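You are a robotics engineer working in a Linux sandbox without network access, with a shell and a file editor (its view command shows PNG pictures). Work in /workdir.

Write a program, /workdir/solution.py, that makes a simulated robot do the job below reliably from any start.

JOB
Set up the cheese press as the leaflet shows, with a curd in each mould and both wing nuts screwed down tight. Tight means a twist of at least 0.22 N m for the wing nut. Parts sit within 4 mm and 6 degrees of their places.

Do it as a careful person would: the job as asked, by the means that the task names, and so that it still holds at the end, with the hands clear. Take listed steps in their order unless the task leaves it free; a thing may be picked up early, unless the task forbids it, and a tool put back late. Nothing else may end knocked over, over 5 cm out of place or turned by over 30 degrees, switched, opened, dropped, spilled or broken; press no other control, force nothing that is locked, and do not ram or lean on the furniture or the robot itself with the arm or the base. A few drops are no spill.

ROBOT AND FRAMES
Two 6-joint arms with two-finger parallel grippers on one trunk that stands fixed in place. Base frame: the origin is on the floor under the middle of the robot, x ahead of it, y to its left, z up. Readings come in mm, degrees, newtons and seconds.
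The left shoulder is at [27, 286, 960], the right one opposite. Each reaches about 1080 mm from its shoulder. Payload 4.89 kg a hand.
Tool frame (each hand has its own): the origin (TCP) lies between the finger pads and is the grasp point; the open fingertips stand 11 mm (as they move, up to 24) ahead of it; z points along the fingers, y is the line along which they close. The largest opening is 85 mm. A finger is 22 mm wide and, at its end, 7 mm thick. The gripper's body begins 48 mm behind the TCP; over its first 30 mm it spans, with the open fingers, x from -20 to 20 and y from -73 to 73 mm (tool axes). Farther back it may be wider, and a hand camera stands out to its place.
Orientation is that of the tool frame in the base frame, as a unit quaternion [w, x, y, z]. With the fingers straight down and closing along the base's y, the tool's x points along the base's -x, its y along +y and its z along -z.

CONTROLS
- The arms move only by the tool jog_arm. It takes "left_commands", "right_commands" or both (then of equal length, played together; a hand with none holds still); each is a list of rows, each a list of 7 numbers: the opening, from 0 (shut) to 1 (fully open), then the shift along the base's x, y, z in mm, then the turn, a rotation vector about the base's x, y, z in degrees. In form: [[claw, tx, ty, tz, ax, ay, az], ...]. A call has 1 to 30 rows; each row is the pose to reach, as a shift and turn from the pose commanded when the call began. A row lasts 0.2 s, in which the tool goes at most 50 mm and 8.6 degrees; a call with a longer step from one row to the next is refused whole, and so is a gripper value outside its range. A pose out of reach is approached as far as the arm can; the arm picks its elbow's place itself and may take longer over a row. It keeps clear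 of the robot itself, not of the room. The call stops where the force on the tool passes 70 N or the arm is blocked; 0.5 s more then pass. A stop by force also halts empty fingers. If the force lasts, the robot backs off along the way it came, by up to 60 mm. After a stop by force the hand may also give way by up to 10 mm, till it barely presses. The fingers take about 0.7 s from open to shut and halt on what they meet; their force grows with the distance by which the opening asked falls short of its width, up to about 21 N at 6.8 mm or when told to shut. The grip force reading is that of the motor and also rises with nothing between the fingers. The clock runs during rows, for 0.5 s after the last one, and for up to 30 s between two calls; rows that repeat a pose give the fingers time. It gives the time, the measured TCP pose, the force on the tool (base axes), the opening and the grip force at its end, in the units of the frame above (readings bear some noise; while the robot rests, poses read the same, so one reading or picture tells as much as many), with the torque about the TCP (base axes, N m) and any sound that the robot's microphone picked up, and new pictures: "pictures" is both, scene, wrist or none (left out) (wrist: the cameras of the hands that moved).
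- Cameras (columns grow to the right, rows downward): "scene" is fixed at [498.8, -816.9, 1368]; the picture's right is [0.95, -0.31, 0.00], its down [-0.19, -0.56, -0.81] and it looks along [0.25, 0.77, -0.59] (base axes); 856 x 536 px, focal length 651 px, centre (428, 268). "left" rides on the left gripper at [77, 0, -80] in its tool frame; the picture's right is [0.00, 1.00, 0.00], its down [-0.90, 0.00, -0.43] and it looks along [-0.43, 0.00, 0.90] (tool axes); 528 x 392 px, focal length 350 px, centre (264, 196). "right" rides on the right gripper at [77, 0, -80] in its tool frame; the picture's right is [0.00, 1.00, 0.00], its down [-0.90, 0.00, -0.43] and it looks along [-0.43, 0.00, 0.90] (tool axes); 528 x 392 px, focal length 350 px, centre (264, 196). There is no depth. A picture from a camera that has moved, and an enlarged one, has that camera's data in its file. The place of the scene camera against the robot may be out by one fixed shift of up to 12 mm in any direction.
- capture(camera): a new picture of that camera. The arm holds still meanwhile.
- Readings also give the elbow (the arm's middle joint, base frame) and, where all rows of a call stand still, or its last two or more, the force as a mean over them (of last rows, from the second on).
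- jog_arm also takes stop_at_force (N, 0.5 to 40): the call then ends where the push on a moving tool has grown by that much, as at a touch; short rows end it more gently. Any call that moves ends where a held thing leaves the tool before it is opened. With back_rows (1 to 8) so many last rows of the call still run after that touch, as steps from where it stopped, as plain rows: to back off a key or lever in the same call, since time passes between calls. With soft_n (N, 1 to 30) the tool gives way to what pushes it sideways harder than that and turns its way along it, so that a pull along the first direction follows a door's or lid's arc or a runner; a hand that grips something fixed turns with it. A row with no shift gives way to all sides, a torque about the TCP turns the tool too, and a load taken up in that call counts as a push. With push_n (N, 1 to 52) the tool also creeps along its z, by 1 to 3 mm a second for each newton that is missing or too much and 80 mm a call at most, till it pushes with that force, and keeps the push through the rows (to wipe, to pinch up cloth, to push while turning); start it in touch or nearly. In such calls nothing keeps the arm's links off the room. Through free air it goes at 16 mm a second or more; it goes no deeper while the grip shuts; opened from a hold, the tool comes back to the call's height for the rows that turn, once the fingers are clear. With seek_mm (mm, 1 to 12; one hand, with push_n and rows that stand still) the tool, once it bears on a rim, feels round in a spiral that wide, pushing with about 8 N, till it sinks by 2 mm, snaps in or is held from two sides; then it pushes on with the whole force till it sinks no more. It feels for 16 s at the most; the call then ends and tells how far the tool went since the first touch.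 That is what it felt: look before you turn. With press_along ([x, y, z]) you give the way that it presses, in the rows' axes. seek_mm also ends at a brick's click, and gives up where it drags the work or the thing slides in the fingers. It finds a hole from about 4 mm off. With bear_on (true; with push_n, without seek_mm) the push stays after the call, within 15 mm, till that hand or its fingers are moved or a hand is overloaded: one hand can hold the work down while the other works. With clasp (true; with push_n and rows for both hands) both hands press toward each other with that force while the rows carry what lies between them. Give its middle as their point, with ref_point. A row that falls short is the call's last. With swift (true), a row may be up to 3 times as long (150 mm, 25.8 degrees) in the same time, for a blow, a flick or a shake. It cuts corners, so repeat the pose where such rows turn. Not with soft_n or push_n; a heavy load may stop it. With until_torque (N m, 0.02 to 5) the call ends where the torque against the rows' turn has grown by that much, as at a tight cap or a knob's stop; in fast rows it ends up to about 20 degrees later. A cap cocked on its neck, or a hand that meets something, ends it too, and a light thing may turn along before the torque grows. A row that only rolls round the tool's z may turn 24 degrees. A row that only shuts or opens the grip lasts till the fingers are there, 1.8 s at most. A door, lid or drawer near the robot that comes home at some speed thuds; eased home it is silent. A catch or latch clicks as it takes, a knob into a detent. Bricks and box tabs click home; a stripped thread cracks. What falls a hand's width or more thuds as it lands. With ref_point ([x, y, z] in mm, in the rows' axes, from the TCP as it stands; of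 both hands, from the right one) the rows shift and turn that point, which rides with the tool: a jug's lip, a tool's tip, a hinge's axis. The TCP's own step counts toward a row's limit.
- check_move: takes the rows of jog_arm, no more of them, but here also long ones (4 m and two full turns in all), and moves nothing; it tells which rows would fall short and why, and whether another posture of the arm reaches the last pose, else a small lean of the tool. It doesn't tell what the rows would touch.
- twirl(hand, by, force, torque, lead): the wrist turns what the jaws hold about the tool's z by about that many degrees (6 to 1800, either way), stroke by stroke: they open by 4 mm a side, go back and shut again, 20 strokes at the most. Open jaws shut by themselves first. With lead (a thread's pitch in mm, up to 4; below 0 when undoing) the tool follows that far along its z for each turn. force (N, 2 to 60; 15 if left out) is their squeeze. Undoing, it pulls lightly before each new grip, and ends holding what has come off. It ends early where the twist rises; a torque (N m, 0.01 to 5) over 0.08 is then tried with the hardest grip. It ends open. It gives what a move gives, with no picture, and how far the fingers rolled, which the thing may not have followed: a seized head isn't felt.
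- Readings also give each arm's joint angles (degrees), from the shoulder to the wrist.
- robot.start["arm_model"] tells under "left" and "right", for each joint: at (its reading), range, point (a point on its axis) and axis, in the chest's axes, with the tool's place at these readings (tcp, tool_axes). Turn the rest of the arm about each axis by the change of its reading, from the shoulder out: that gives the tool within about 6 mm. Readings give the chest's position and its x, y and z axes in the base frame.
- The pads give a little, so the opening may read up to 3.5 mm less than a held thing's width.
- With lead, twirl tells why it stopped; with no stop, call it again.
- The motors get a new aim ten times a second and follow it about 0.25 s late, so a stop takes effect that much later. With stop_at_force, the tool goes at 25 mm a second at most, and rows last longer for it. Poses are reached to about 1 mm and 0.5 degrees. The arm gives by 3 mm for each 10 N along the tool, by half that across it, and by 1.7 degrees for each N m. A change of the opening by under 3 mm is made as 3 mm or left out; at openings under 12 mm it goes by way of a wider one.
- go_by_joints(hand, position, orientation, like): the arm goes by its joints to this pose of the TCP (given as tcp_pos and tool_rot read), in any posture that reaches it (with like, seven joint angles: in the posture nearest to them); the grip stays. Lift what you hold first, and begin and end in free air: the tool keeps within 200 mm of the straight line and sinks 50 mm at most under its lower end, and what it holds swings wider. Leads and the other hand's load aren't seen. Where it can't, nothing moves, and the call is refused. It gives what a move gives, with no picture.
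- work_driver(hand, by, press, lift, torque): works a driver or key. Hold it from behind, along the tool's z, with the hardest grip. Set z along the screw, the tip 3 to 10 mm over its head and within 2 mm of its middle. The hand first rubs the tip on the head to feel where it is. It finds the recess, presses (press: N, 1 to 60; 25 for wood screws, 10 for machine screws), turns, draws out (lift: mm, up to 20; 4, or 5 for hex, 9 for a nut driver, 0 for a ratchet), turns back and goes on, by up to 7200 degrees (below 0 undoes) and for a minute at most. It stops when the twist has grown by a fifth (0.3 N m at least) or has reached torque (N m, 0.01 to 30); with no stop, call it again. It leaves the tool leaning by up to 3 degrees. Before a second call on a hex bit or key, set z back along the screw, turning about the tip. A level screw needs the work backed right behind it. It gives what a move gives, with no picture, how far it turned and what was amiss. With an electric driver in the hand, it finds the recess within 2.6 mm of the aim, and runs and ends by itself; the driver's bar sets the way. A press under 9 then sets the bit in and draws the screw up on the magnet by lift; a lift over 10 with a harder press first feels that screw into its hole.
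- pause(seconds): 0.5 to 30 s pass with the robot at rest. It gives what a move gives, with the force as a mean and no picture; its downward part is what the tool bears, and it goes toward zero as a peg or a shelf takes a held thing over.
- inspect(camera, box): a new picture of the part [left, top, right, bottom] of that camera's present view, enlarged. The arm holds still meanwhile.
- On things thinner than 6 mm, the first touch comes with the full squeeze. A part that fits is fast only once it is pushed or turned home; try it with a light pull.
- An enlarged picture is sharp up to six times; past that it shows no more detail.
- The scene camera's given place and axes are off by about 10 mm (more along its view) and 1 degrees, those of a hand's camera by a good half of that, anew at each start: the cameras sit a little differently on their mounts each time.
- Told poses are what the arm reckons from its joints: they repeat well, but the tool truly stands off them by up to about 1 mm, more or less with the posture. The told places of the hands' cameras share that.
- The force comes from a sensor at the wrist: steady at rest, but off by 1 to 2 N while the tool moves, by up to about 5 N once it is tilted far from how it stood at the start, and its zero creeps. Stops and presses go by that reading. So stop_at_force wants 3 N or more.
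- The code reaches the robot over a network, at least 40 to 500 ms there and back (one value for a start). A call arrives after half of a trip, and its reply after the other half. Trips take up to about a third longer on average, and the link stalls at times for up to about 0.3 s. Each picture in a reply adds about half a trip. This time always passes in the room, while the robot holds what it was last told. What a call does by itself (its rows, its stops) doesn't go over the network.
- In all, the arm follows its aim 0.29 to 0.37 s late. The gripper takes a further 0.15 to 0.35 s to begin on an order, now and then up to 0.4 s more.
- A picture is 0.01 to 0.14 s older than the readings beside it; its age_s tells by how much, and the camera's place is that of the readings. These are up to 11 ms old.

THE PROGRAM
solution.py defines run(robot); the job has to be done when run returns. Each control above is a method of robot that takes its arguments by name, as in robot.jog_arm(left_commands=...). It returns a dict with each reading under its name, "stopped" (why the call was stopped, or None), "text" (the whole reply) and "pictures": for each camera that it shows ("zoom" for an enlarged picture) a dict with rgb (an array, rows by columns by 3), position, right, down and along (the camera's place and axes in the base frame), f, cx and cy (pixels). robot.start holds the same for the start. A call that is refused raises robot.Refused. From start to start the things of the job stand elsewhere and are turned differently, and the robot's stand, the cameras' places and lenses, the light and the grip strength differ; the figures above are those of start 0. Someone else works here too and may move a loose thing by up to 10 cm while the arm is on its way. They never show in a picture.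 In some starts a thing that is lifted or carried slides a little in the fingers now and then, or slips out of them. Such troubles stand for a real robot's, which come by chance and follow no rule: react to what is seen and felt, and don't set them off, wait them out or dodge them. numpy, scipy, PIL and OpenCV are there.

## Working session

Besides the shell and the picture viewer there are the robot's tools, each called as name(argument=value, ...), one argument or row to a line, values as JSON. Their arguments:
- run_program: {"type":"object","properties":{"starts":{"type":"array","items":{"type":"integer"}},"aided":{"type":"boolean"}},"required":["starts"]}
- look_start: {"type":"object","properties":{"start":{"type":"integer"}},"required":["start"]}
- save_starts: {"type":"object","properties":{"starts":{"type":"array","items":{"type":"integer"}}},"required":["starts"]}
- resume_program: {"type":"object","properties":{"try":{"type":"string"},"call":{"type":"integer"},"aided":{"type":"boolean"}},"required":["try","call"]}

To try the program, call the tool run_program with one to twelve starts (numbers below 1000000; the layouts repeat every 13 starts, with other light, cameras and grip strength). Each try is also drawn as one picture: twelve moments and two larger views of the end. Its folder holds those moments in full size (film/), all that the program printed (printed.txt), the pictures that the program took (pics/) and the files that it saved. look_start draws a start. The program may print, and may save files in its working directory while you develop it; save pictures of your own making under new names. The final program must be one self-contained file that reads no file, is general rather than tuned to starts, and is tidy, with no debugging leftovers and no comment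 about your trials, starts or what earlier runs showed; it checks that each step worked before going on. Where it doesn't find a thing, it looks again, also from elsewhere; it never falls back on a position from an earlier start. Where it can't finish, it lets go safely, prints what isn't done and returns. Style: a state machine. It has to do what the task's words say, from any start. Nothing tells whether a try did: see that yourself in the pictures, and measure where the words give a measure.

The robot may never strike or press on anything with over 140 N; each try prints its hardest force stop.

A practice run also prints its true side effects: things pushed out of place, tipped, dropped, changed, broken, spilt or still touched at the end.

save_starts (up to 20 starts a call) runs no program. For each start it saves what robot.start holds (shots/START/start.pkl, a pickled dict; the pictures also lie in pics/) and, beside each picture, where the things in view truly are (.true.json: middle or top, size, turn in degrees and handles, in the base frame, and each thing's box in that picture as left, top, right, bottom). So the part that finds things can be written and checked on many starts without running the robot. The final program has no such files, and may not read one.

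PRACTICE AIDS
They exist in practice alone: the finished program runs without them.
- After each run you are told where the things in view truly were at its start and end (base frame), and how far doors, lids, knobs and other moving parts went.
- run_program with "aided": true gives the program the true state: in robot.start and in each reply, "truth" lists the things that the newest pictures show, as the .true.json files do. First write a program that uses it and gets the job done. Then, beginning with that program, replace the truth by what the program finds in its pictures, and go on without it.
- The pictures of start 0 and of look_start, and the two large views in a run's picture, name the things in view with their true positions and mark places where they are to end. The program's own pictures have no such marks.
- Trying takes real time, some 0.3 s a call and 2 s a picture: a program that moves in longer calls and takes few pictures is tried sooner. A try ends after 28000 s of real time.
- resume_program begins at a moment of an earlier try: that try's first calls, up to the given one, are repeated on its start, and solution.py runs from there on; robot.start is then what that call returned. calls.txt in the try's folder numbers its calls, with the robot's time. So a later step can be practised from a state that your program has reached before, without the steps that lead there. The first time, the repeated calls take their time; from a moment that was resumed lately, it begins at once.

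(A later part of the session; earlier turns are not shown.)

View /tmp/m.png

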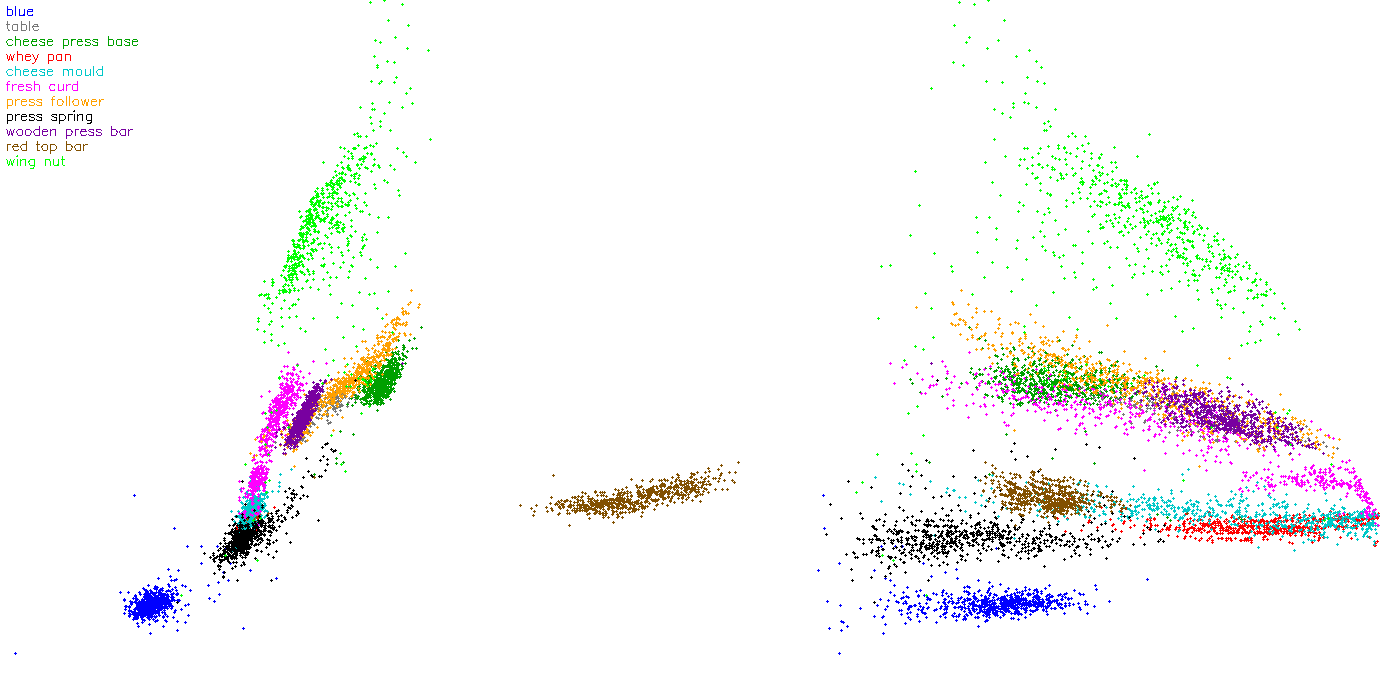

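```bash
cd /workdir/dev; ls -la; cat a_geom.py
```

```text
total 92
drwxr-xr-x 2 agent agent  4096 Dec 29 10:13 .
drwxr-xr-x 7 agent agent  4096 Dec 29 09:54 ..
-rw-r--r-- 1 agent agent   649 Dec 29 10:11 P.pkl
-rw-r--r-- 1 agent agent  6003 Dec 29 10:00 a_geom.py
-rw-r--r-- 1 agent agent 11062 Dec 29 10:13 b_shape.py
-rw-r--r-- 1 agent agent  1888 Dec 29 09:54 base0.py
-rw-r--r-- 1 agent agent  3103 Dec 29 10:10 cal.pkl
-rw-r--r-- 1 agent agent  3103 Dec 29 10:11 cal2.pkl
-rw-r--r-- 1 agent agent  7124 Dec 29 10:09 d_view.py
-rw-r--r-- 1 agent agent   320 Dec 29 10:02 dv.py
-rw-r--r-- 1 agent agent   677 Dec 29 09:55 mont.py
-rw-r--r-- 1 agent agent  1643 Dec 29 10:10 t1.py
-rw-r--r-- 1 agent agent  2770 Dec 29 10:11 t2.py
-rw-r--r-- 1 agent agent  2178 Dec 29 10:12 t3.py
-rw-r--r-- 1 agent agent  2721 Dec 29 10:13 t4.py
-rw-r--r-- 1 agent agent   602 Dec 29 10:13 x_id.py
-rw-r--r-- 1 agent agent  7411 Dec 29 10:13 x_id_old.py
-rw-r--r-- 1 agent agent  3050 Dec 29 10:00 x_rec.py
import cv2
import numpy as np
from scipy import ndimage
from scipy.spatial.transform import Rotation

# ---------------------------------------------------------------- geometry
# Lengths are mm and angles degrees. A pose is a 4 x 4 matrix.

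X, Y, Z = np.eye(3)
DOWN = np.diag([-1.0, 1.0, -1.0])


def unit(v):
    v = np.asarray(v, float)
    return v / np.maximum(np.linalg.norm(v, axis=-1, keepdims=True), 1e-9)


def turn(vector):
    """Rotation matrix (or matrices) of a rotation vector."""
    return Rotation.from_rotvec(np.array(vector, float), degrees=True).as_matrix()


def turn_vector(matrix):
    return Rotation.from_matrix(matrix).as_rotvec(degrees=True)


def pose(rotation=np.eye(3), position=(0, 0, 0)):
    rotation, position = np.asarray(rotation, float), np.asarray(position, float)
    out = np.zeros(np.broadcast_shapes(rotation.shape[:-2], position.shape[:-1]) + (4, 4))
    out[..., :3, :3], out[..., :3, 3], out[..., 3, 3] = rotation, position, 1
    return out


def flat_pose(x, y, z, yaw=0.0):
    return pose(turn(yaw * Z), (x, y, z))


def inverse(p):
    back = np.swapaxes(p[..., :3, :3], -1, -2)
    return pose(back, -(back @ p[..., :3, 3:])[..., 0])


def apply(p, points):
    """Points (n x 3) carried by one pose or by each of several."""
    points = np.asarray(points, float)
    if points.ndim == 1:
        return p[..., :3, :3] @ points + p[..., :3, 3]
    return points @ np.swapaxes(p[..., :3, :3], -1, -2) + p[..., None, :3, 3]


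def shifted(p, shift):
    return pose(p[..., :3, :3], p[..., :3, 3] + shift)


def turned_about(p, vector, point):
    r = turn(vector)
    return pose(r, point - r @ point) @ p


def shortest_turn(a, b):
    """Rotation vector that takes direction a to direction b."""
    axis = np.cross(a, b)
    angle = np.degrees(np.arctan2(np.linalg.norm(axis, axis=-1), np.sum(a * b, -1)))
    return unit(axis) * angle[..., None]


def heading(v):
    return np.degrees(np.arctan2(v[..., 1], v[..., 0]))


def bearing(angle):
    a = np.radians(angle)
    return np.stack([np.cos(a), np.sin(a), np.zeros_like(a)], -1)


def wrap(angle, period=360.0):
    return (angle + period / 2) % period - period / 2


def tilt(p):
    return np.degrees(np.arccos(np.clip(p[..., 2, 2], -1, 1)))


def apart(a, b):
    """Level distance between two poses."""
    return np.linalg.norm(a[..., :2, 3] - b[..., :2, 3], axis=-1)


def hand_pose(position, yaw=0.0, lean=(0, 0, 0)):
    """Tool pose with the fingers down, turned by yaw, then tipped by the rotation vector lean."""
    return pose(turn(lean) @ turn(np.multiply.outer(yaw, Z)) @ DOWN, position)


class Kinematics:
    """Closed-form inverse kinematics of one arm, elbow up and wrist forward."""

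    def __init__(self, start, side):
        model = start["arm_model"][side]
        axes = np.array(start["chest axes"])
        points = np.array(model["point"]) @ axes + start["chest position"]
        tcp = np.array(model["tcp"]) @ axes + start["chest position"]
        across = np.array(model["axis"][1]) @ axes
        forward = unit(np.array(model["axis"][5]) @ axes)
        in_plane = lambda v: np.linalg.norm(v - (v @ across) * across)
        self.root = points[0]
        self.upper, self.fore = in_plane(points[3] - points[1]), in_plane(points[4] - points[3])
        self.offset = (points[5] - self.root) @ across
        self.wrist = abs((points[6] - points[5]) @ forward)
        self.hand = np.linalg.norm(tcp - points[5] - ((tcp - points[5]) @ forward) * forward)

    def solve(self, tools):
        """Reach to spare (mm, below 0 where it fails), wrist roll, and points along the arm."""
        along = tools[..., :3, 2]
        wrist = tools[..., :3, 3] - self.hand * along - self.root
        radius = np.maximum(np.hypot(wrist[..., 0], wrist[..., 1]), abs(self.offset) + 1)
        out = bearing(heading(wrist) - np.degrees(np.arcsin(self.offset / radius)))
        across = np.cross(Z, out)
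        pivot = unit(np.cross(along, across))
        bend = wrist - self.wrist * pivot
        knuckle = bend - self.offset * across
        span = np.linalg.norm(knuckle, axis=-1)
        roll = np.degrees(np.arctan2(np.sum(tools[..., :3, 1] * pivot, -1), -np.sum(tools[..., :3, 0] * pivot, -1)))
        spare = np.minimum(self.upper + self.fore - span, span - 250)
        spare = np.minimum(spare, 300 * (0.88 - np.abs(np.sum(along * across, -1))))
        spare = np.minimum(spare, 3 * (165 - np.abs(roll)))
        line = unit(knuckle)
        near = np.clip((span ** 2 + self.upper ** 2 - self.fore ** 2) / (2 * span), 0, self.upper)[..., None]
        elbow = near * line + np.sqrt(self.upper ** 2 - near ** 2) * np.cross(line, across)
        links = [wrist, (wrist + bend) / 2, bend, (bend + knuckle) / 2, knuckle,
                 0.75 * knuckle + 0.25 * elbow, 0.5 * knuckle + 0.5 * elbow]
        return spare, roll, np.stack(links, -2) + self.root

    def spare(self, tools):
        return self.solve(tools)[0]

    def lean_and_yaw(self, tool):
        """The arguments of hand_pose for a tool pose, the yaw unwrapped as the wrist has to turn."""
        lean = shortest_turn(-Z, tool[:3, 2])
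        yaw = heading(-(turn(-lean) @ tool[:3, 0]))
        roll = self.solve(tool)[1]
        straight = heading(tool[:3, 3] - self.root) - roll
        return lean, straight + wrap(yaw - straight)

    def between(self, a, b, step=40.0, angle=7.5):
        """Poses from a (left out) to b, the wrist turning the way that its range allows."""
        (lean_a, yaw_a), (lean_b, yaw_b) = self.lean_and_yaw(a), self.lean_and_yaw(b)
        swing = np.hypot(1.1 * np.linalg.norm(lean_b - lean_a), abs(yaw_b - yaw_a) + 0.35 * np.linalg.norm(lean_b - lean_a))
        count = int(np.ceil(max(np.linalg.norm(b[:3, 3] - a[:3, 3]) / step, swing / angle, 1)))
        s = np.arange(1, count + 1)[:, None] / count
        return hand_pose(a[:3, 3] + s * (b[:3, 3] - a[:3, 3]), yaw_a + s[:, 0] * (yaw_b - yaw_a),
                         lean_a + s * (lean_b - lean_a))
```

```bash
cd /workdir/dev; cat b_shape.py
```

```text
# ---------------------------------------------------------------- shapes

class Solid:
    """A box, or a cylinder about its own z, given by its middle and half sizes."""

    def __init__(self, place, half, round_=False):
        self.place, self.half, self.round = place, np.array(half, float), round_
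        self.back = inverse(place)

    def moved(self, by):
        return Solid(by @ self.place, self.half, self.round)

    def distance(self, points):
        p = points @ self.back[:3, :3].T + self.back[:3, 3]
        if self.round:
            gaps = np.hypot(p[..., 0], p[..., 1]) - self.half[0], np.abs(p[..., 2]) - self.half[2]
        else:
            gaps = [np.abs(p[..., k]) - self.half[k] for k in range(3)]
        return np.sqrt(sum(np.maximum(g, 0) ** 2 for g in gaps)) + np.minimum(np.maximum.reduce(gaps), 0)

    def hides(self, points, eye, grow):
        """Whether the solid, grown by so much, stands between each point and the eye."""
        half = np.maximum(self.half + grow, 0.01)
        origin = apply(self.back, eye)
        ray = apply(self.back, points) - origin
        ray[np.abs(ray) < 1e-9] = 1e-9
        first, last = (-half - origin) / ray, (half - origin) / ray
        first, last = np.minimum(first, last), np.maximum(first, last)
        if self.round:
            a, b = ray[:, 0] ** 2 + ray[:, 1] ** 2, ray[:, :2] @ origin[:2]
            root = np.sqrt(np.maximum(b * b - a * (origin[:2] @ origin[:2] - half[0] ** 2), 0))
            first[:, :2], last[:, :2] = ((-b - root) / a)[:, None], ((-b + root) / a)[:, None]
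        return np.maximum(first.max(1), 0) < np.minimum(last.min(1), 1)


def block(x, y, z):
    """A box from its three spans."""
    spans = np.sort(np.array([x, y, z], float), axis=1)
    return Solid(pose(position=spans.mean(1)), (spans[:, 1] - spans[:, 0]) / 2)


def rod(radius, low, high, x=0.0):
    return Solid(pose(position=(x, 0, (low + high) / 2)), (radius, radius, (high - low) / 2), True)


class Shape:
    """The edges and solids of a thing. Its origin is the middle of its foot, z up, x along its length."""

    def __init__(self, spacing):
        self.spacing, self.solids, self.barrels = spacing, [], []
        self.points, self.tangents, self.facing, self.skin, self.skin_facing = np.zeros((5, 0, 3))

    def add(self, points, tangents, facing=(0, 0, 0)):
        """Edge points. With facing, they count only when seen from that side."""
        self.points = np.vstack([self.points, points])
        self.tangents = np.vstack([self.tangents, np.broadcast_to(tangents, points.shape)])
        self.facing = np.vstack([self.facing, np.broadcast_to(facing, points.shape)])

    def paint(self, points, facing):
        """Points on the surface where the thing's colour is looked for."""
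        points = np.array(points, float)
        self.skin = np.vstack([self.skin, points])
        self.skin_facing = np.vstack([self.skin_facing, np.broadcast_to(facing, points.shape)])

    def paint_barrel(self, radius, heights):
        out = bearing(np.arange(0.0, 360, 20))
        for z in heights:
            self.paint(radius * out + z * Z, out)

    def paint_disc(self, radius, z, facing, count=8):
        self.paint(radius * bearing(np.arange(count) * 360 / count) + z * Z, facing)

    def paint_grid(self, xs, ys, z, facing):
        self.paint([(x, y, z) for x in xs for y in ys], facing)

    def steps(self, length, least=2):
        count = max(least, int(round(length / self.spacing)))
        return (np.arange(count) + 0.5) / count

    def line(self, a, b, facing=(0, 0, 0)):
        a, b = np.array(a, float), np.array(b, float)
        self.add(a + self.steps(np.linalg.norm(b - a))[:, None] * (b - a), unit(b - a), facing)

    def loop(self, corners):
        for a, b in zip(corners, np.roll(corners, 1, axis=0)):
            self.line(a, b)

    def rectangle(self, length, width, z, x=0.0):
        self.loop([(x + i * length / 2, j * width / 2, z) for i, j in ((1, 1), (-1, 1), (-1, -1), (1, -1))])

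    def ring(self, radius, z, x=0.0, facing=(0, 0, 0)):
        angles = 360 * self.steps(2 * np.pi * radius, 16)
        self.add(radius * bearing(angles) + (x, 0, z), bearing(angles + 90), facing)

    def barrel(self, radius, low, high, x=0.0):
        """A cylinder whose flanks show as edges."""
        self.solids.append(rod(radius, low, high, x))
        self.barrels.append((radius, x, low + (high - low) * self.steps(high - low)))

    def slab(self, length, width, low, high):
        self.solids.append(block((-length / 2, length / 2), (-width / 2, width / 2), (low, high)))
        self.rectangle(length, width, high)
        self.rectangle(length, width, low)

    def outline(self, eye):
        """Points on the edges that face the eye, with their tangents, all in the shape's frame."""
        front = np.sum(self.facing * (eye - self.points), axis=1) >= 0
        points, tangents = [self.points[front]], [self.tangents[front]]
        for radius, x, heights in self.barrels:
            to_eye = eye - (x, 0, 0)
            spread = np.degrees(np.arccos(min(1.0, radius / max(np.hypot(*to_eye[:2]), 1e-6))))
            for side in (-spread, spread) if spread > 35 else ():
                points.append(radius * bearing(heading(to_eye) + side) + (x, 0, 0) + heights[:, None] * Z)
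                tangents.append(np.tile(Z, (len(heights), 1)))
        points, tangents = np.vstack(points), np.vstack(tangents)
        seen = ~hidden(points, eye, self.solids, -0.25)
        return points[seen], tangents[seen]


def hidden(points, eye, solids, grow):
    out = np.zeros(len(points), bool)
    if len(points):
        middle = points.mean(0)
        sight, spread = unit(middle - eye), np.linalg.norm(points - middle, axis=1).max()
        for solid in solids:
            offset = solid.place[:3, 3] - eye
            if np.linalg.norm(offset - (offset @ sight) * sight) < np.linalg.norm(solid.half) + spread + grow:
                out |= solid.hides(points, eye, grow)
    return out


# ---------------------------------------------------------------- the things of the job

POST_X, POST_TOP, BASE_TOP = 90.0, 194.0, 30.0
POCKET_X, PAN_FLOOR = 31.5, 3.0
BOARD_THICKNESS = 12.0


def base_shape():
    s = Shape(6)
    s.slab(229.5, 129.5, 2, 26.8)
    s.rectangle(143.4, 75.4, 33.1)
    s.rectangle(131.4, 64.3, 33.1)
    for x in (-POST_X, POST_X):
        s.ring(9.15, 31.4, x)
        s.ring(3.05, POST_TOP, x)
        s.barrel(3.7, 34, 146, x)
        s.barrel(4.1, 146, POST_TOP - 1, x)
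    s.paint_grid(np.linspace(-105, 105, 8), (-55, -45, 45, 55), BASE_TOP, Z)
    return s


def board_shape():
    s = Shape(12)
    s.solids.append(block((-370, 370), (-150, 150), (0, BOARD_THICKNESS)))
    for k in (-1, 1):
        s.line((-355, k * 150, 11), (355, k * 150, 11))
        s.line((k * 370, -135, 11), (k * 370, 135, 11))
    return s


def leaflet_shape():
    s = Shape(12)
    s.loop([(-210, -96, 2), (210, -96, 2), (210, 27, 264), (-210, 27, 264)])
    s.solids.append(Solid(pose(turn(-25 * X), (0, -31, 132)), (210, 3, 147)))
    s.paint([(x, -96 + 0.47 * z, z) for x in np.linspace(-204, 204, 12) for z in (6, 40, 90, 140)], -Y + 0.47 * Z)
    return s


def pan_shape():
    s = Shape(4)
    s.rectangle(126, 59, 16)
    s.solids += [block((-63, 63), (-29.5, 29.5), (0, PAN_FLOOR)), block((-3.5, 3.5), (-29.5, 29.5), (0, 13.5))]
    for k in (-1, 1):
        s.rectangle(55, 53.5, 13.5, k * POCKET_X)
        s.solids += [block((-63, 63), (k * 27, k * 29.5), (0, 13.5)), block((k * 59.5, k * 63), (-29.5, 29.5), (0, 13.5))]
    s.paint_grid((-50, -32, -14, 14, 32, 50), (-16, 0, 16), 8, Z)
    return s


def mould_shape():
    s = Shape(3)
    s.barrel(25.5, 0, 57)
    s.ring(25.5, 0)
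    s.ring(25.5, 57.4)
    s.ring(22.2, 57.2, facing=Z)
    s.ring(22.2, 0, facing=-Z)
    s.paint_barrel(25, (12, 24, 36, 48))
    s.paint_disc(24, 57.5, Z, 16)
    return s


def curd_shape():
    s = Shape(3)
    s.barrel(21, 3, 45)
    s.solids.append(rod(18, 0, 48))
    for z, outer in ((3, 0), (45, 48)):
        s.ring(21, z)
        s.ring(18, outer)
    s.paint_barrel(20, (10, 24, 38))
    s.paint_disc(12, 48, Z)
    s.paint_disc(12, 0, -Z)
    return s


def follower_shape():
    s = Shape(2.5)
    s.barrel(21.5, 1, 12.2)
    s.barrel(11, 12.2, 37.2)
    s.ring(21.5, 1)
    s.ring(21.5, 12.2)
    s.ring(11, 37.2)
    s.paint_disc(17, 13, Z, 12)
    s.paint_disc(7, 38, Z, 6)
    s.paint_disc(14, 0, -Z)
    s.paint_barrel(10.5, (27,))
    return s


def spring_shape():
    s = Shape(2)
    s.barrel(9.6, 1.5, 28.5)
    s.ring(9.6, 1.5)
    s.ring(9.6, 28.5)
    s.ring(6.9, 28.7, facing=Z)
    s.ring(6.9, 1.3, facing=-Z)
    s.paint_barrel(8.5, (5, 12, 18, 25))
    s.paint_disc(8, 29, Z)
    return s


def bar_shape(width, thickness):
    s = Shape(4)
    s.slab(216, width, 0, thickness)
    s.solids = [block((-108, 108), (-width / 2, width / 2), (0, thickness - 2))]
    for x in (-POST_X, POST_X):
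        s.ring(4.7, thickness - 2, x)
    s.paint_grid(np.linspace(-75, 75, 9), (-width / 4, width / 4), thickness, Z)
    s.paint_grid((-102, 102), (-width / 4, width / 4), thickness, Z)
    return s


def nut_shape():
    s = Shape(1.6)
    s.barrel(9.3, 0, 11)
    s.ring(9.4, 0)
    s.ring(9.2, 11.1)
    s.ring(4.2, 12, facing=Z)
    s.ring(5.2, 0, facing=-Z)
    wing = [(9.5, 3.2), (15.9, 6.0), (20.9, 16.0), (19.9, 23.8), (13.0, 23.8), (7.5, 13.0)]
    for k in (-1, 1):
        s.solids.append(Solid(pose(turn(k * 25 * Y), (k * 14.5, 0, 14.4)), (4.0, 1.7, 8.5)))
        for side in (-1, 1):
            corners = [(k * x, side * 1.7, z) for x, z in wing]
            for a, b in zip(corners, corners[1:]):
                s.line(a, b, side * Y + 0.12 * Z)
            s.paint([(k * x, side * 1.7, z) for x, z in ((13, 8), (12, 13), (17, 14), (15, 18), (17, 21))], side * Y)
    s.paint_barrel(8.5, (6,))
    return s


def pad_shape():
    """The crisp edges of the open fingers, in the tool frame."""
    s = Shape(1.5)
    for k in (-1, 1):
        s.line((11.2, k * 44.05, -24), (11.2, k * 44.05, 6))
        s.line((11.2, k * 49.2, -24), (11.2, k * 49.2, 2))
        s.line((11.2, k * 44.6, -26.5), (11.2, k * 48.8, -26.5))
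        s.line((10.1, k * 43.6, 9), (10.1, k * 48.8, 9))
        s.line((6, k * 42.6, 10.95), (-6, k * 42.6, 10.95))
        s.line((-10.65, k * 42.6, 5), (-10.65, k * 42.6, -20))
    return s


def pad_tip(opening):
    """How far the fingertips stand ahead of the TCP."""
    return np.sqrt(57.5 ** 2 - (37 - (85 - min(opening, 85)) / 2) ** 2) - 33.0


def finger_solids(opening):
    """What of the gripper can hide things from its own camera, in the tool frame."""
    tip, gap = pad_tip(opening), opening / 2
    solids = [block((-20, 20), (-70, 70), (-105, -50))]
    for k in (-1, 1):
        solids += [block((-11, 11), (k * gap, k * (gap + 7.5)), (tip - 38, tip)),
                   block((-8, 8), (k * gap, k * (gap + 13)), (tip - 38, tip - 7)),
                   block((-16, 16), (k * gap, k * (gap + 30)), (tip - 64, tip - 39))]
    return solids
```

```bash
cd /workdir/dev; cat d_view.py; cat x_rec.py dv.py mont.py
```

```text
# ---------------------------------------------------------------- pictures and edge fitting

MOUNT = pose(np.array([[0, 1, 0], [-0.903, 0, -0.4296], [-0.4296, 0, 0.903]]).T, (77, 0, -80))


class Camera:
    """A hand camera: how it truly sits, as a correction to its told pose."""

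    def __init__(self):
        self.fix = np.eye(4)


class View:
    """One picture with the tool pose and opening at which it was taken."""

    def __init__(self, picture, camera, opening):
        self.rgb, self.camera, self.opening = picture["rgb"], camera, opening
        self.f, self.centre = picture["f"], np.array([picture["cx"], picture["cy"]]) - 0.5
        axes = np.array([picture["right"], picture["down"], picture["along"]], float).T
        self.told = pose(Rotation.from_matrix(axes).as_matrix(), picture["position"])
        self.tool = self.told @ inverse(MOUNT)
        self.size = np.array(self.rgb.shape[1::-1])
        self.gripper = [solid.moved(self.tool) for solid in finger_solids(opening)]
        self.cache = {}

    @property
    def place(self):
        return self.told @ self.camera.fix

    @property
    def eye(self):
        return self.place[:3, 3]

    def project(self, points):
        """Pixels and depths of points in the base frame."""
        place = self.place
        local = (points - place[:3, 3]) @ place[:3, :3]
        depth = np.maximum(local[..., 2], 1.0)
        return self.centre + self.f * local[..., :2] / depth[..., None], depth

    def inside(self, pixels, border=2):
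        return np.all((pixels >= border) & (pixels <= self.size - 1 - border), axis=-1)

    def blurred(self, sigma):
        sigma = 0.7 * 1.6 ** max(0, round(np.log(sigma / 0.7) / np.log(1.6)))
        if sigma not in self.cache:
            self.cache[sigma] = cv2.GaussianBlur(self.rgb.astype(np.float32), (0, 0), sigma)
        return self.cache[sigma]

    def outline(self, shape, place, blockers=(), fingers=True):
        """The edge points of a shape that this picture can show: points, pixels, normals and depths."""
        points, tangents = shape.outline(apply(inverse(place), self.eye))
        points, tangents = apply(place, points), tangents @ place[:3, :3].T
        pixels, depth = self.project(points)
        along = self.project(points + 0.5 * tangents)[0] - pixels
        keep = self.inside(pixels, 3) & (np.linalg.norm(along, axis=1) * depth / self.f > 0.1)
        keep[keep] = ~hidden(points[keep], self.eye, blockers, 1.0)
        if fingers:
            keep[keep] = ~hidden(points[keep], self.eye, self.gripper, 1.0)
        return points[keep], pixels[keep], unit(along[keep, ::-1] * (1, -1)), depth[keep]

    def nearest_edges(self, pixels, normals, reach):
        """Offset (pixels) and strength (0 to 1) of the best edge within reach along each normal."""
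        step = reach / 6
        offsets = np.arange(-8, 9) * step
        spots = pixels[:, None] + offsets[:, None] * normals[:, None]
        image, aside = self.blurred(0.9 * step), max(1.2, step) * normals[:, None, ::-1] * (1, -1)
        profile = sum(cv2.remap(image, (spots + k * aside).astype(np.float32), None, cv2.INTER_CUBIC,
                                borderMode=cv2.BORDER_REPLICATE) for k in (-1, 0, 1)) / 3
        slope = np.linalg.norm(profile[:, 2:] - profile[:, :-2], axis=2) * max(1.0, 0.8 / step)
        left, middle, right = slope[:, :-2], slope[:, 1:-1], slope[:, 2:]
        strength = np.where((middle >= left) & (middle > right), middle ** 2 / (middle ** 2 + 14.0 ** 2), 0)
        best = np.argmax(strength * middle ** 0.25 * np.exp(-(offsets[2:-2] / reach) ** 2), axis=1)
        pick = np.arange(len(pixels)), best
        bend = np.minimum(left[pick] - 2 * middle[pick] + right[pick], -1e-6)
        return offsets[2:-2][best] + step * np.clip(0.5 * (left[pick] - right[pick]) / bend, -1, 1), strength[pick]

    def measure(self, shape, place, reach, blockers=(), fingers=True):
        """How far (mm) each edge lies from where it is expected, and how that depends on a shift of its point."""
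        points, pixels, normals, depth = self.outline(shape, place, blockers, fingers)
        if len(points) < 4:
            return None
        pixel = np.median(depth) / self.f
        offset, strength = self.nearest_edges(pixels, normals, max(reach / pixel, 1.8))
        slant = -np.sum(normals * (pixels - self.centre), axis=1) / self.f
        gradient = np.c_[normals, slant] @ self.place[:3, :3].T
        return points, gradient, offset * depth / self.f, strength, max(reach, 1.8 * pixel), pixel


def nudge(place, step, about):
    return shifted(turned_about(place, step[3:], about), step[:3])


def motion_rows(points, gradient, about):
    """Change of each edge's offset with a shift and with a turn about a point."""
    return np.c_[gradient, np.radians(np.cross(points - about, gradient))]


def robust_step(rows, offsets, weights, reach, stiffness, pull):
    """Least squares with outliers left out and a prior: stiffness (matrix) times the step wants to be pull."""
    step = np.zeros(rows.shape[1])
    for width in (1.5, 1.0, 0.7, 0.5):
        w = weights * np.maximum(1 - ((offsets - rows @ step) / (width * reach)) ** 2, 0) ** 2
        information = (rows.T * w) @ rows + stiffness
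        step = np.linalg.solve(information, (rows.T * w) @ offsets + pull)
    return step, information


class Fit:
    """A fitted pose, the share of its edges that were found, how many were looked for, and its spread."""

    def __init__(self, place, support=0.0, count=0, spread=np.full(6, np.inf)):
        self.place, self.support, self.count, self.spread = place, support, count, spread


FLAT = (20, 20, 1.0, 0.02, 0.02, 20)
FREE = (20, 20, 20, 20, 20, 20)


def fit(shape, guess, views, slack=FREE, reaches=(3.0, 2.0, 1.2, 0.8), blockers=(), axes=np.eye(3)):
    """Moves a shape until its edges lie on those in the pictures. slack is how far it may stray, along axes."""
    frame = np.kron(np.eye(2), axes)
    stiffness = frame @ np.diag(1 / np.square(np.array(slack, float))) @ frame.T
    place, result = guess, Fit(guess)
    middle = shape.points.mean(0)
    for reach in reaches:
        about = apply(place, middle)
        found = [m for m in (view.measure(shape, place, reach, blockers) for view in views) if m]
        if not found:
            return Fit(place)
        rows = np.vstack([motion_rows(m[0], m[1], about) for m in found])
        offsets, strength = (np.concatenate([m[k] for m in found]) for k in (2, 3))
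        window, pixel = (np.concatenate([np.full(len(m[2]), m[k]) for m in found]) for k in (4, 5))
        strayed = np.r_[about - apply(guess, middle), turn_vector(place[:3, :3] @ guess[:3, :3].T)]
        weights = strength / (0.6 + pixel + 0.3 * reach) ** 2
        step, information = robust_step(rows, offsets, weights, window, stiffness, -stiffness @ strayed)
        place = nudge(place, step, about)
        near = np.exp(-((offsets - rows @ step) / (0.5 + 0.6 * pixel)) ** 2)
        result = Fit(place, float(np.mean(strength * near)), len(offsets), np.sqrt(np.diag(np.linalg.inv(information))))
    return result


import pickle
class Rec:
    """dev harness"""
    def __init__(s, robot):
        s.r = robot; s.last = robot.start; s.claw = {'left': 1., 'right': 1.}; s.log = []
        s.kin = {h: Kinematics(robot.start, h) for h in s.claw}
        s.truth = list(robot.start.get('truth', []))
    def tool(s, h):
        q = s.last[h + '_tool_rot']
        return pose(Rotation.from_quat(q[1:] + q[:1]).as_matrix(), s.last[h + '_tcp_pos'])
    def go(s, h, T, claw=None, step=45, hold=0, quiet=False, **kw):
        if claw is not None: s.claw[h] = claw
        path = s.kin[h].between(s.tool(h), T, step)
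        path = np.concatenate([path] + [path[-1:]] * hold)
        for i in range(0, len(path), 20):
            a = s.tool(h)
            rows = [[float(s.claw[h]), *map(float, p[:3, 3] - a[:3, 3]), *map(float, turn_vector(p[:3, :3] @ a[:3, :3].T))] for p in path[i:i + 20]]
            s.last = s.r.jog_arm(**{h + '_commands': rows}, **kw)
            if s.last['stopped']: break
        a = s.tool(h); L = s.last
        if not quiet or L['stopped']: print(h, 't', L['t'], 'at', a[:3, 3], 'err', np.round(a[:3, 3] - T[:3, 3], 1), np.round(turn_vector(a[:3, :3] @ T[:3, :3].T), 1), 'F', L[h + '_ft_force'], 'T', L[h + '_wrist_torque'], 'w', L[h + '_width'], L[h + '_finger_force'], L['stopped'], [l for l in L['text'].split('\n') if not l.startswith(('left', 'right', 't:', 'chest'))])
        return L
    def shot(s, cam, name, box=None):
        r = s.r.capture(camera=cam) if box is None else s.r.inspect(camera=cam, box=[int(b) for b in box])
        pic = dict(list(r['pictures'].values())[0]); out = dict(pic)
        pic['rgb'] = cv2.imencode('.png', pic['rgb'])[1].tobytes()
        for t in r.get('truth', []):
            s.truth = [u for u in s.truth if not (u['name'] == t['name'] and np.linalg.norm(np.subtract(u['centre'], t['centre'])) < 15)] + [t]
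        s.log.append(dict(name=name, cam=cam, pic=pic, read={k: v for k, v in s.last.items() if k not in ('pictures', 'truth', 'arm_model')}, truth=r.get('truth')))
        return out
    def zoom(s, cam, name, p, half, pic=None):
        if cam == 'scene': c = s.r.start['pictures']['scene']
        else:
            T = s.tool(cam); c = dict(position=apply(T, [77, 0, -80]), right=T[:3, 1], down=T[:3, :3] @ [-.903, 0, -.4295], along=T[:3, :3] @ [-.4295, 0, .903], f=350.5, cx=264, cy=196)
        d = np.array(p) - c['position']; z = d @ c['along']
        u = c['cx'] + c['f'] * (d @ c['right']) / z; v = c['cy'] + c['f'] * (d @ c['down']) / z; h = half * c['f'] / z
        return s.shot(cam, name, [max(0, u - h), max(0, v - h), min(2 * c['cx'], u + h), min(2 * c['cy'], v + h)])
    def look(s, h, target, yaw, dist, lean=(0, 0, 0)):
        T = hand_pose([0, 0, 0], yaw, lean)
        T[:3, 3] = np.array(target) - T[:3, :3] @ (np.array([77, 0, -80]) + dist * np.array([-.4295, 0, .903]))
        return T
    def save(s):
        st = {k: v for k, v in s.r.start.items() if k != 'pictures'}
        pickle.dump(dict(log=s.log, truth=s.truth, start=st), open('log.pkl', 'wb'))
import pickle,cv2,numpy as np,sys
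sys.path.insert(0,'/workdir/dev')
from mont import mont
def load(run):
    d=pickle.load(open(f'/workdir/runs/{run}/log.pkl','rb'))
    for e in d['log']:
        if isinstance(e['pic']['rgb'],bytes): e['pic']['rgb']=cv2.imdecode(np.frombuffer(e['pic']['rgb'],np.uint8),1)
    return d
import sys
from PIL import Image, ImageDraw
def mont(files,out,cols=2,w=None):
    ims=[Image.open(f).convert('RGB') if isinstance(f,str) else Image.fromarray(f) for f in files]
    if w: ims=[i.resize((w,int(i.height*w/i.width)),Image.LANCZOS) for i in ims]
    W=max(i.width for i in ims);H=max(i.height for i in ims)
    M=Image.new('RGB',(W*cols,H*((len(ims)+cols-1)//cols)))
    for k,i in enumerate(ims):
        if isinstance(files[k],str): ImageDraw.Draw(i).text((3,3),files[k].split('/')[-1],fill=(255,0,255))
        M.paste(i,(k%cols*W,k//cols*H))
    M.save(out)
if __name__=='__main__':
    mont(sys.argv[4:],sys.argv[1],int(sys.argv[2]),int(sys.argv[3]) or None)
```

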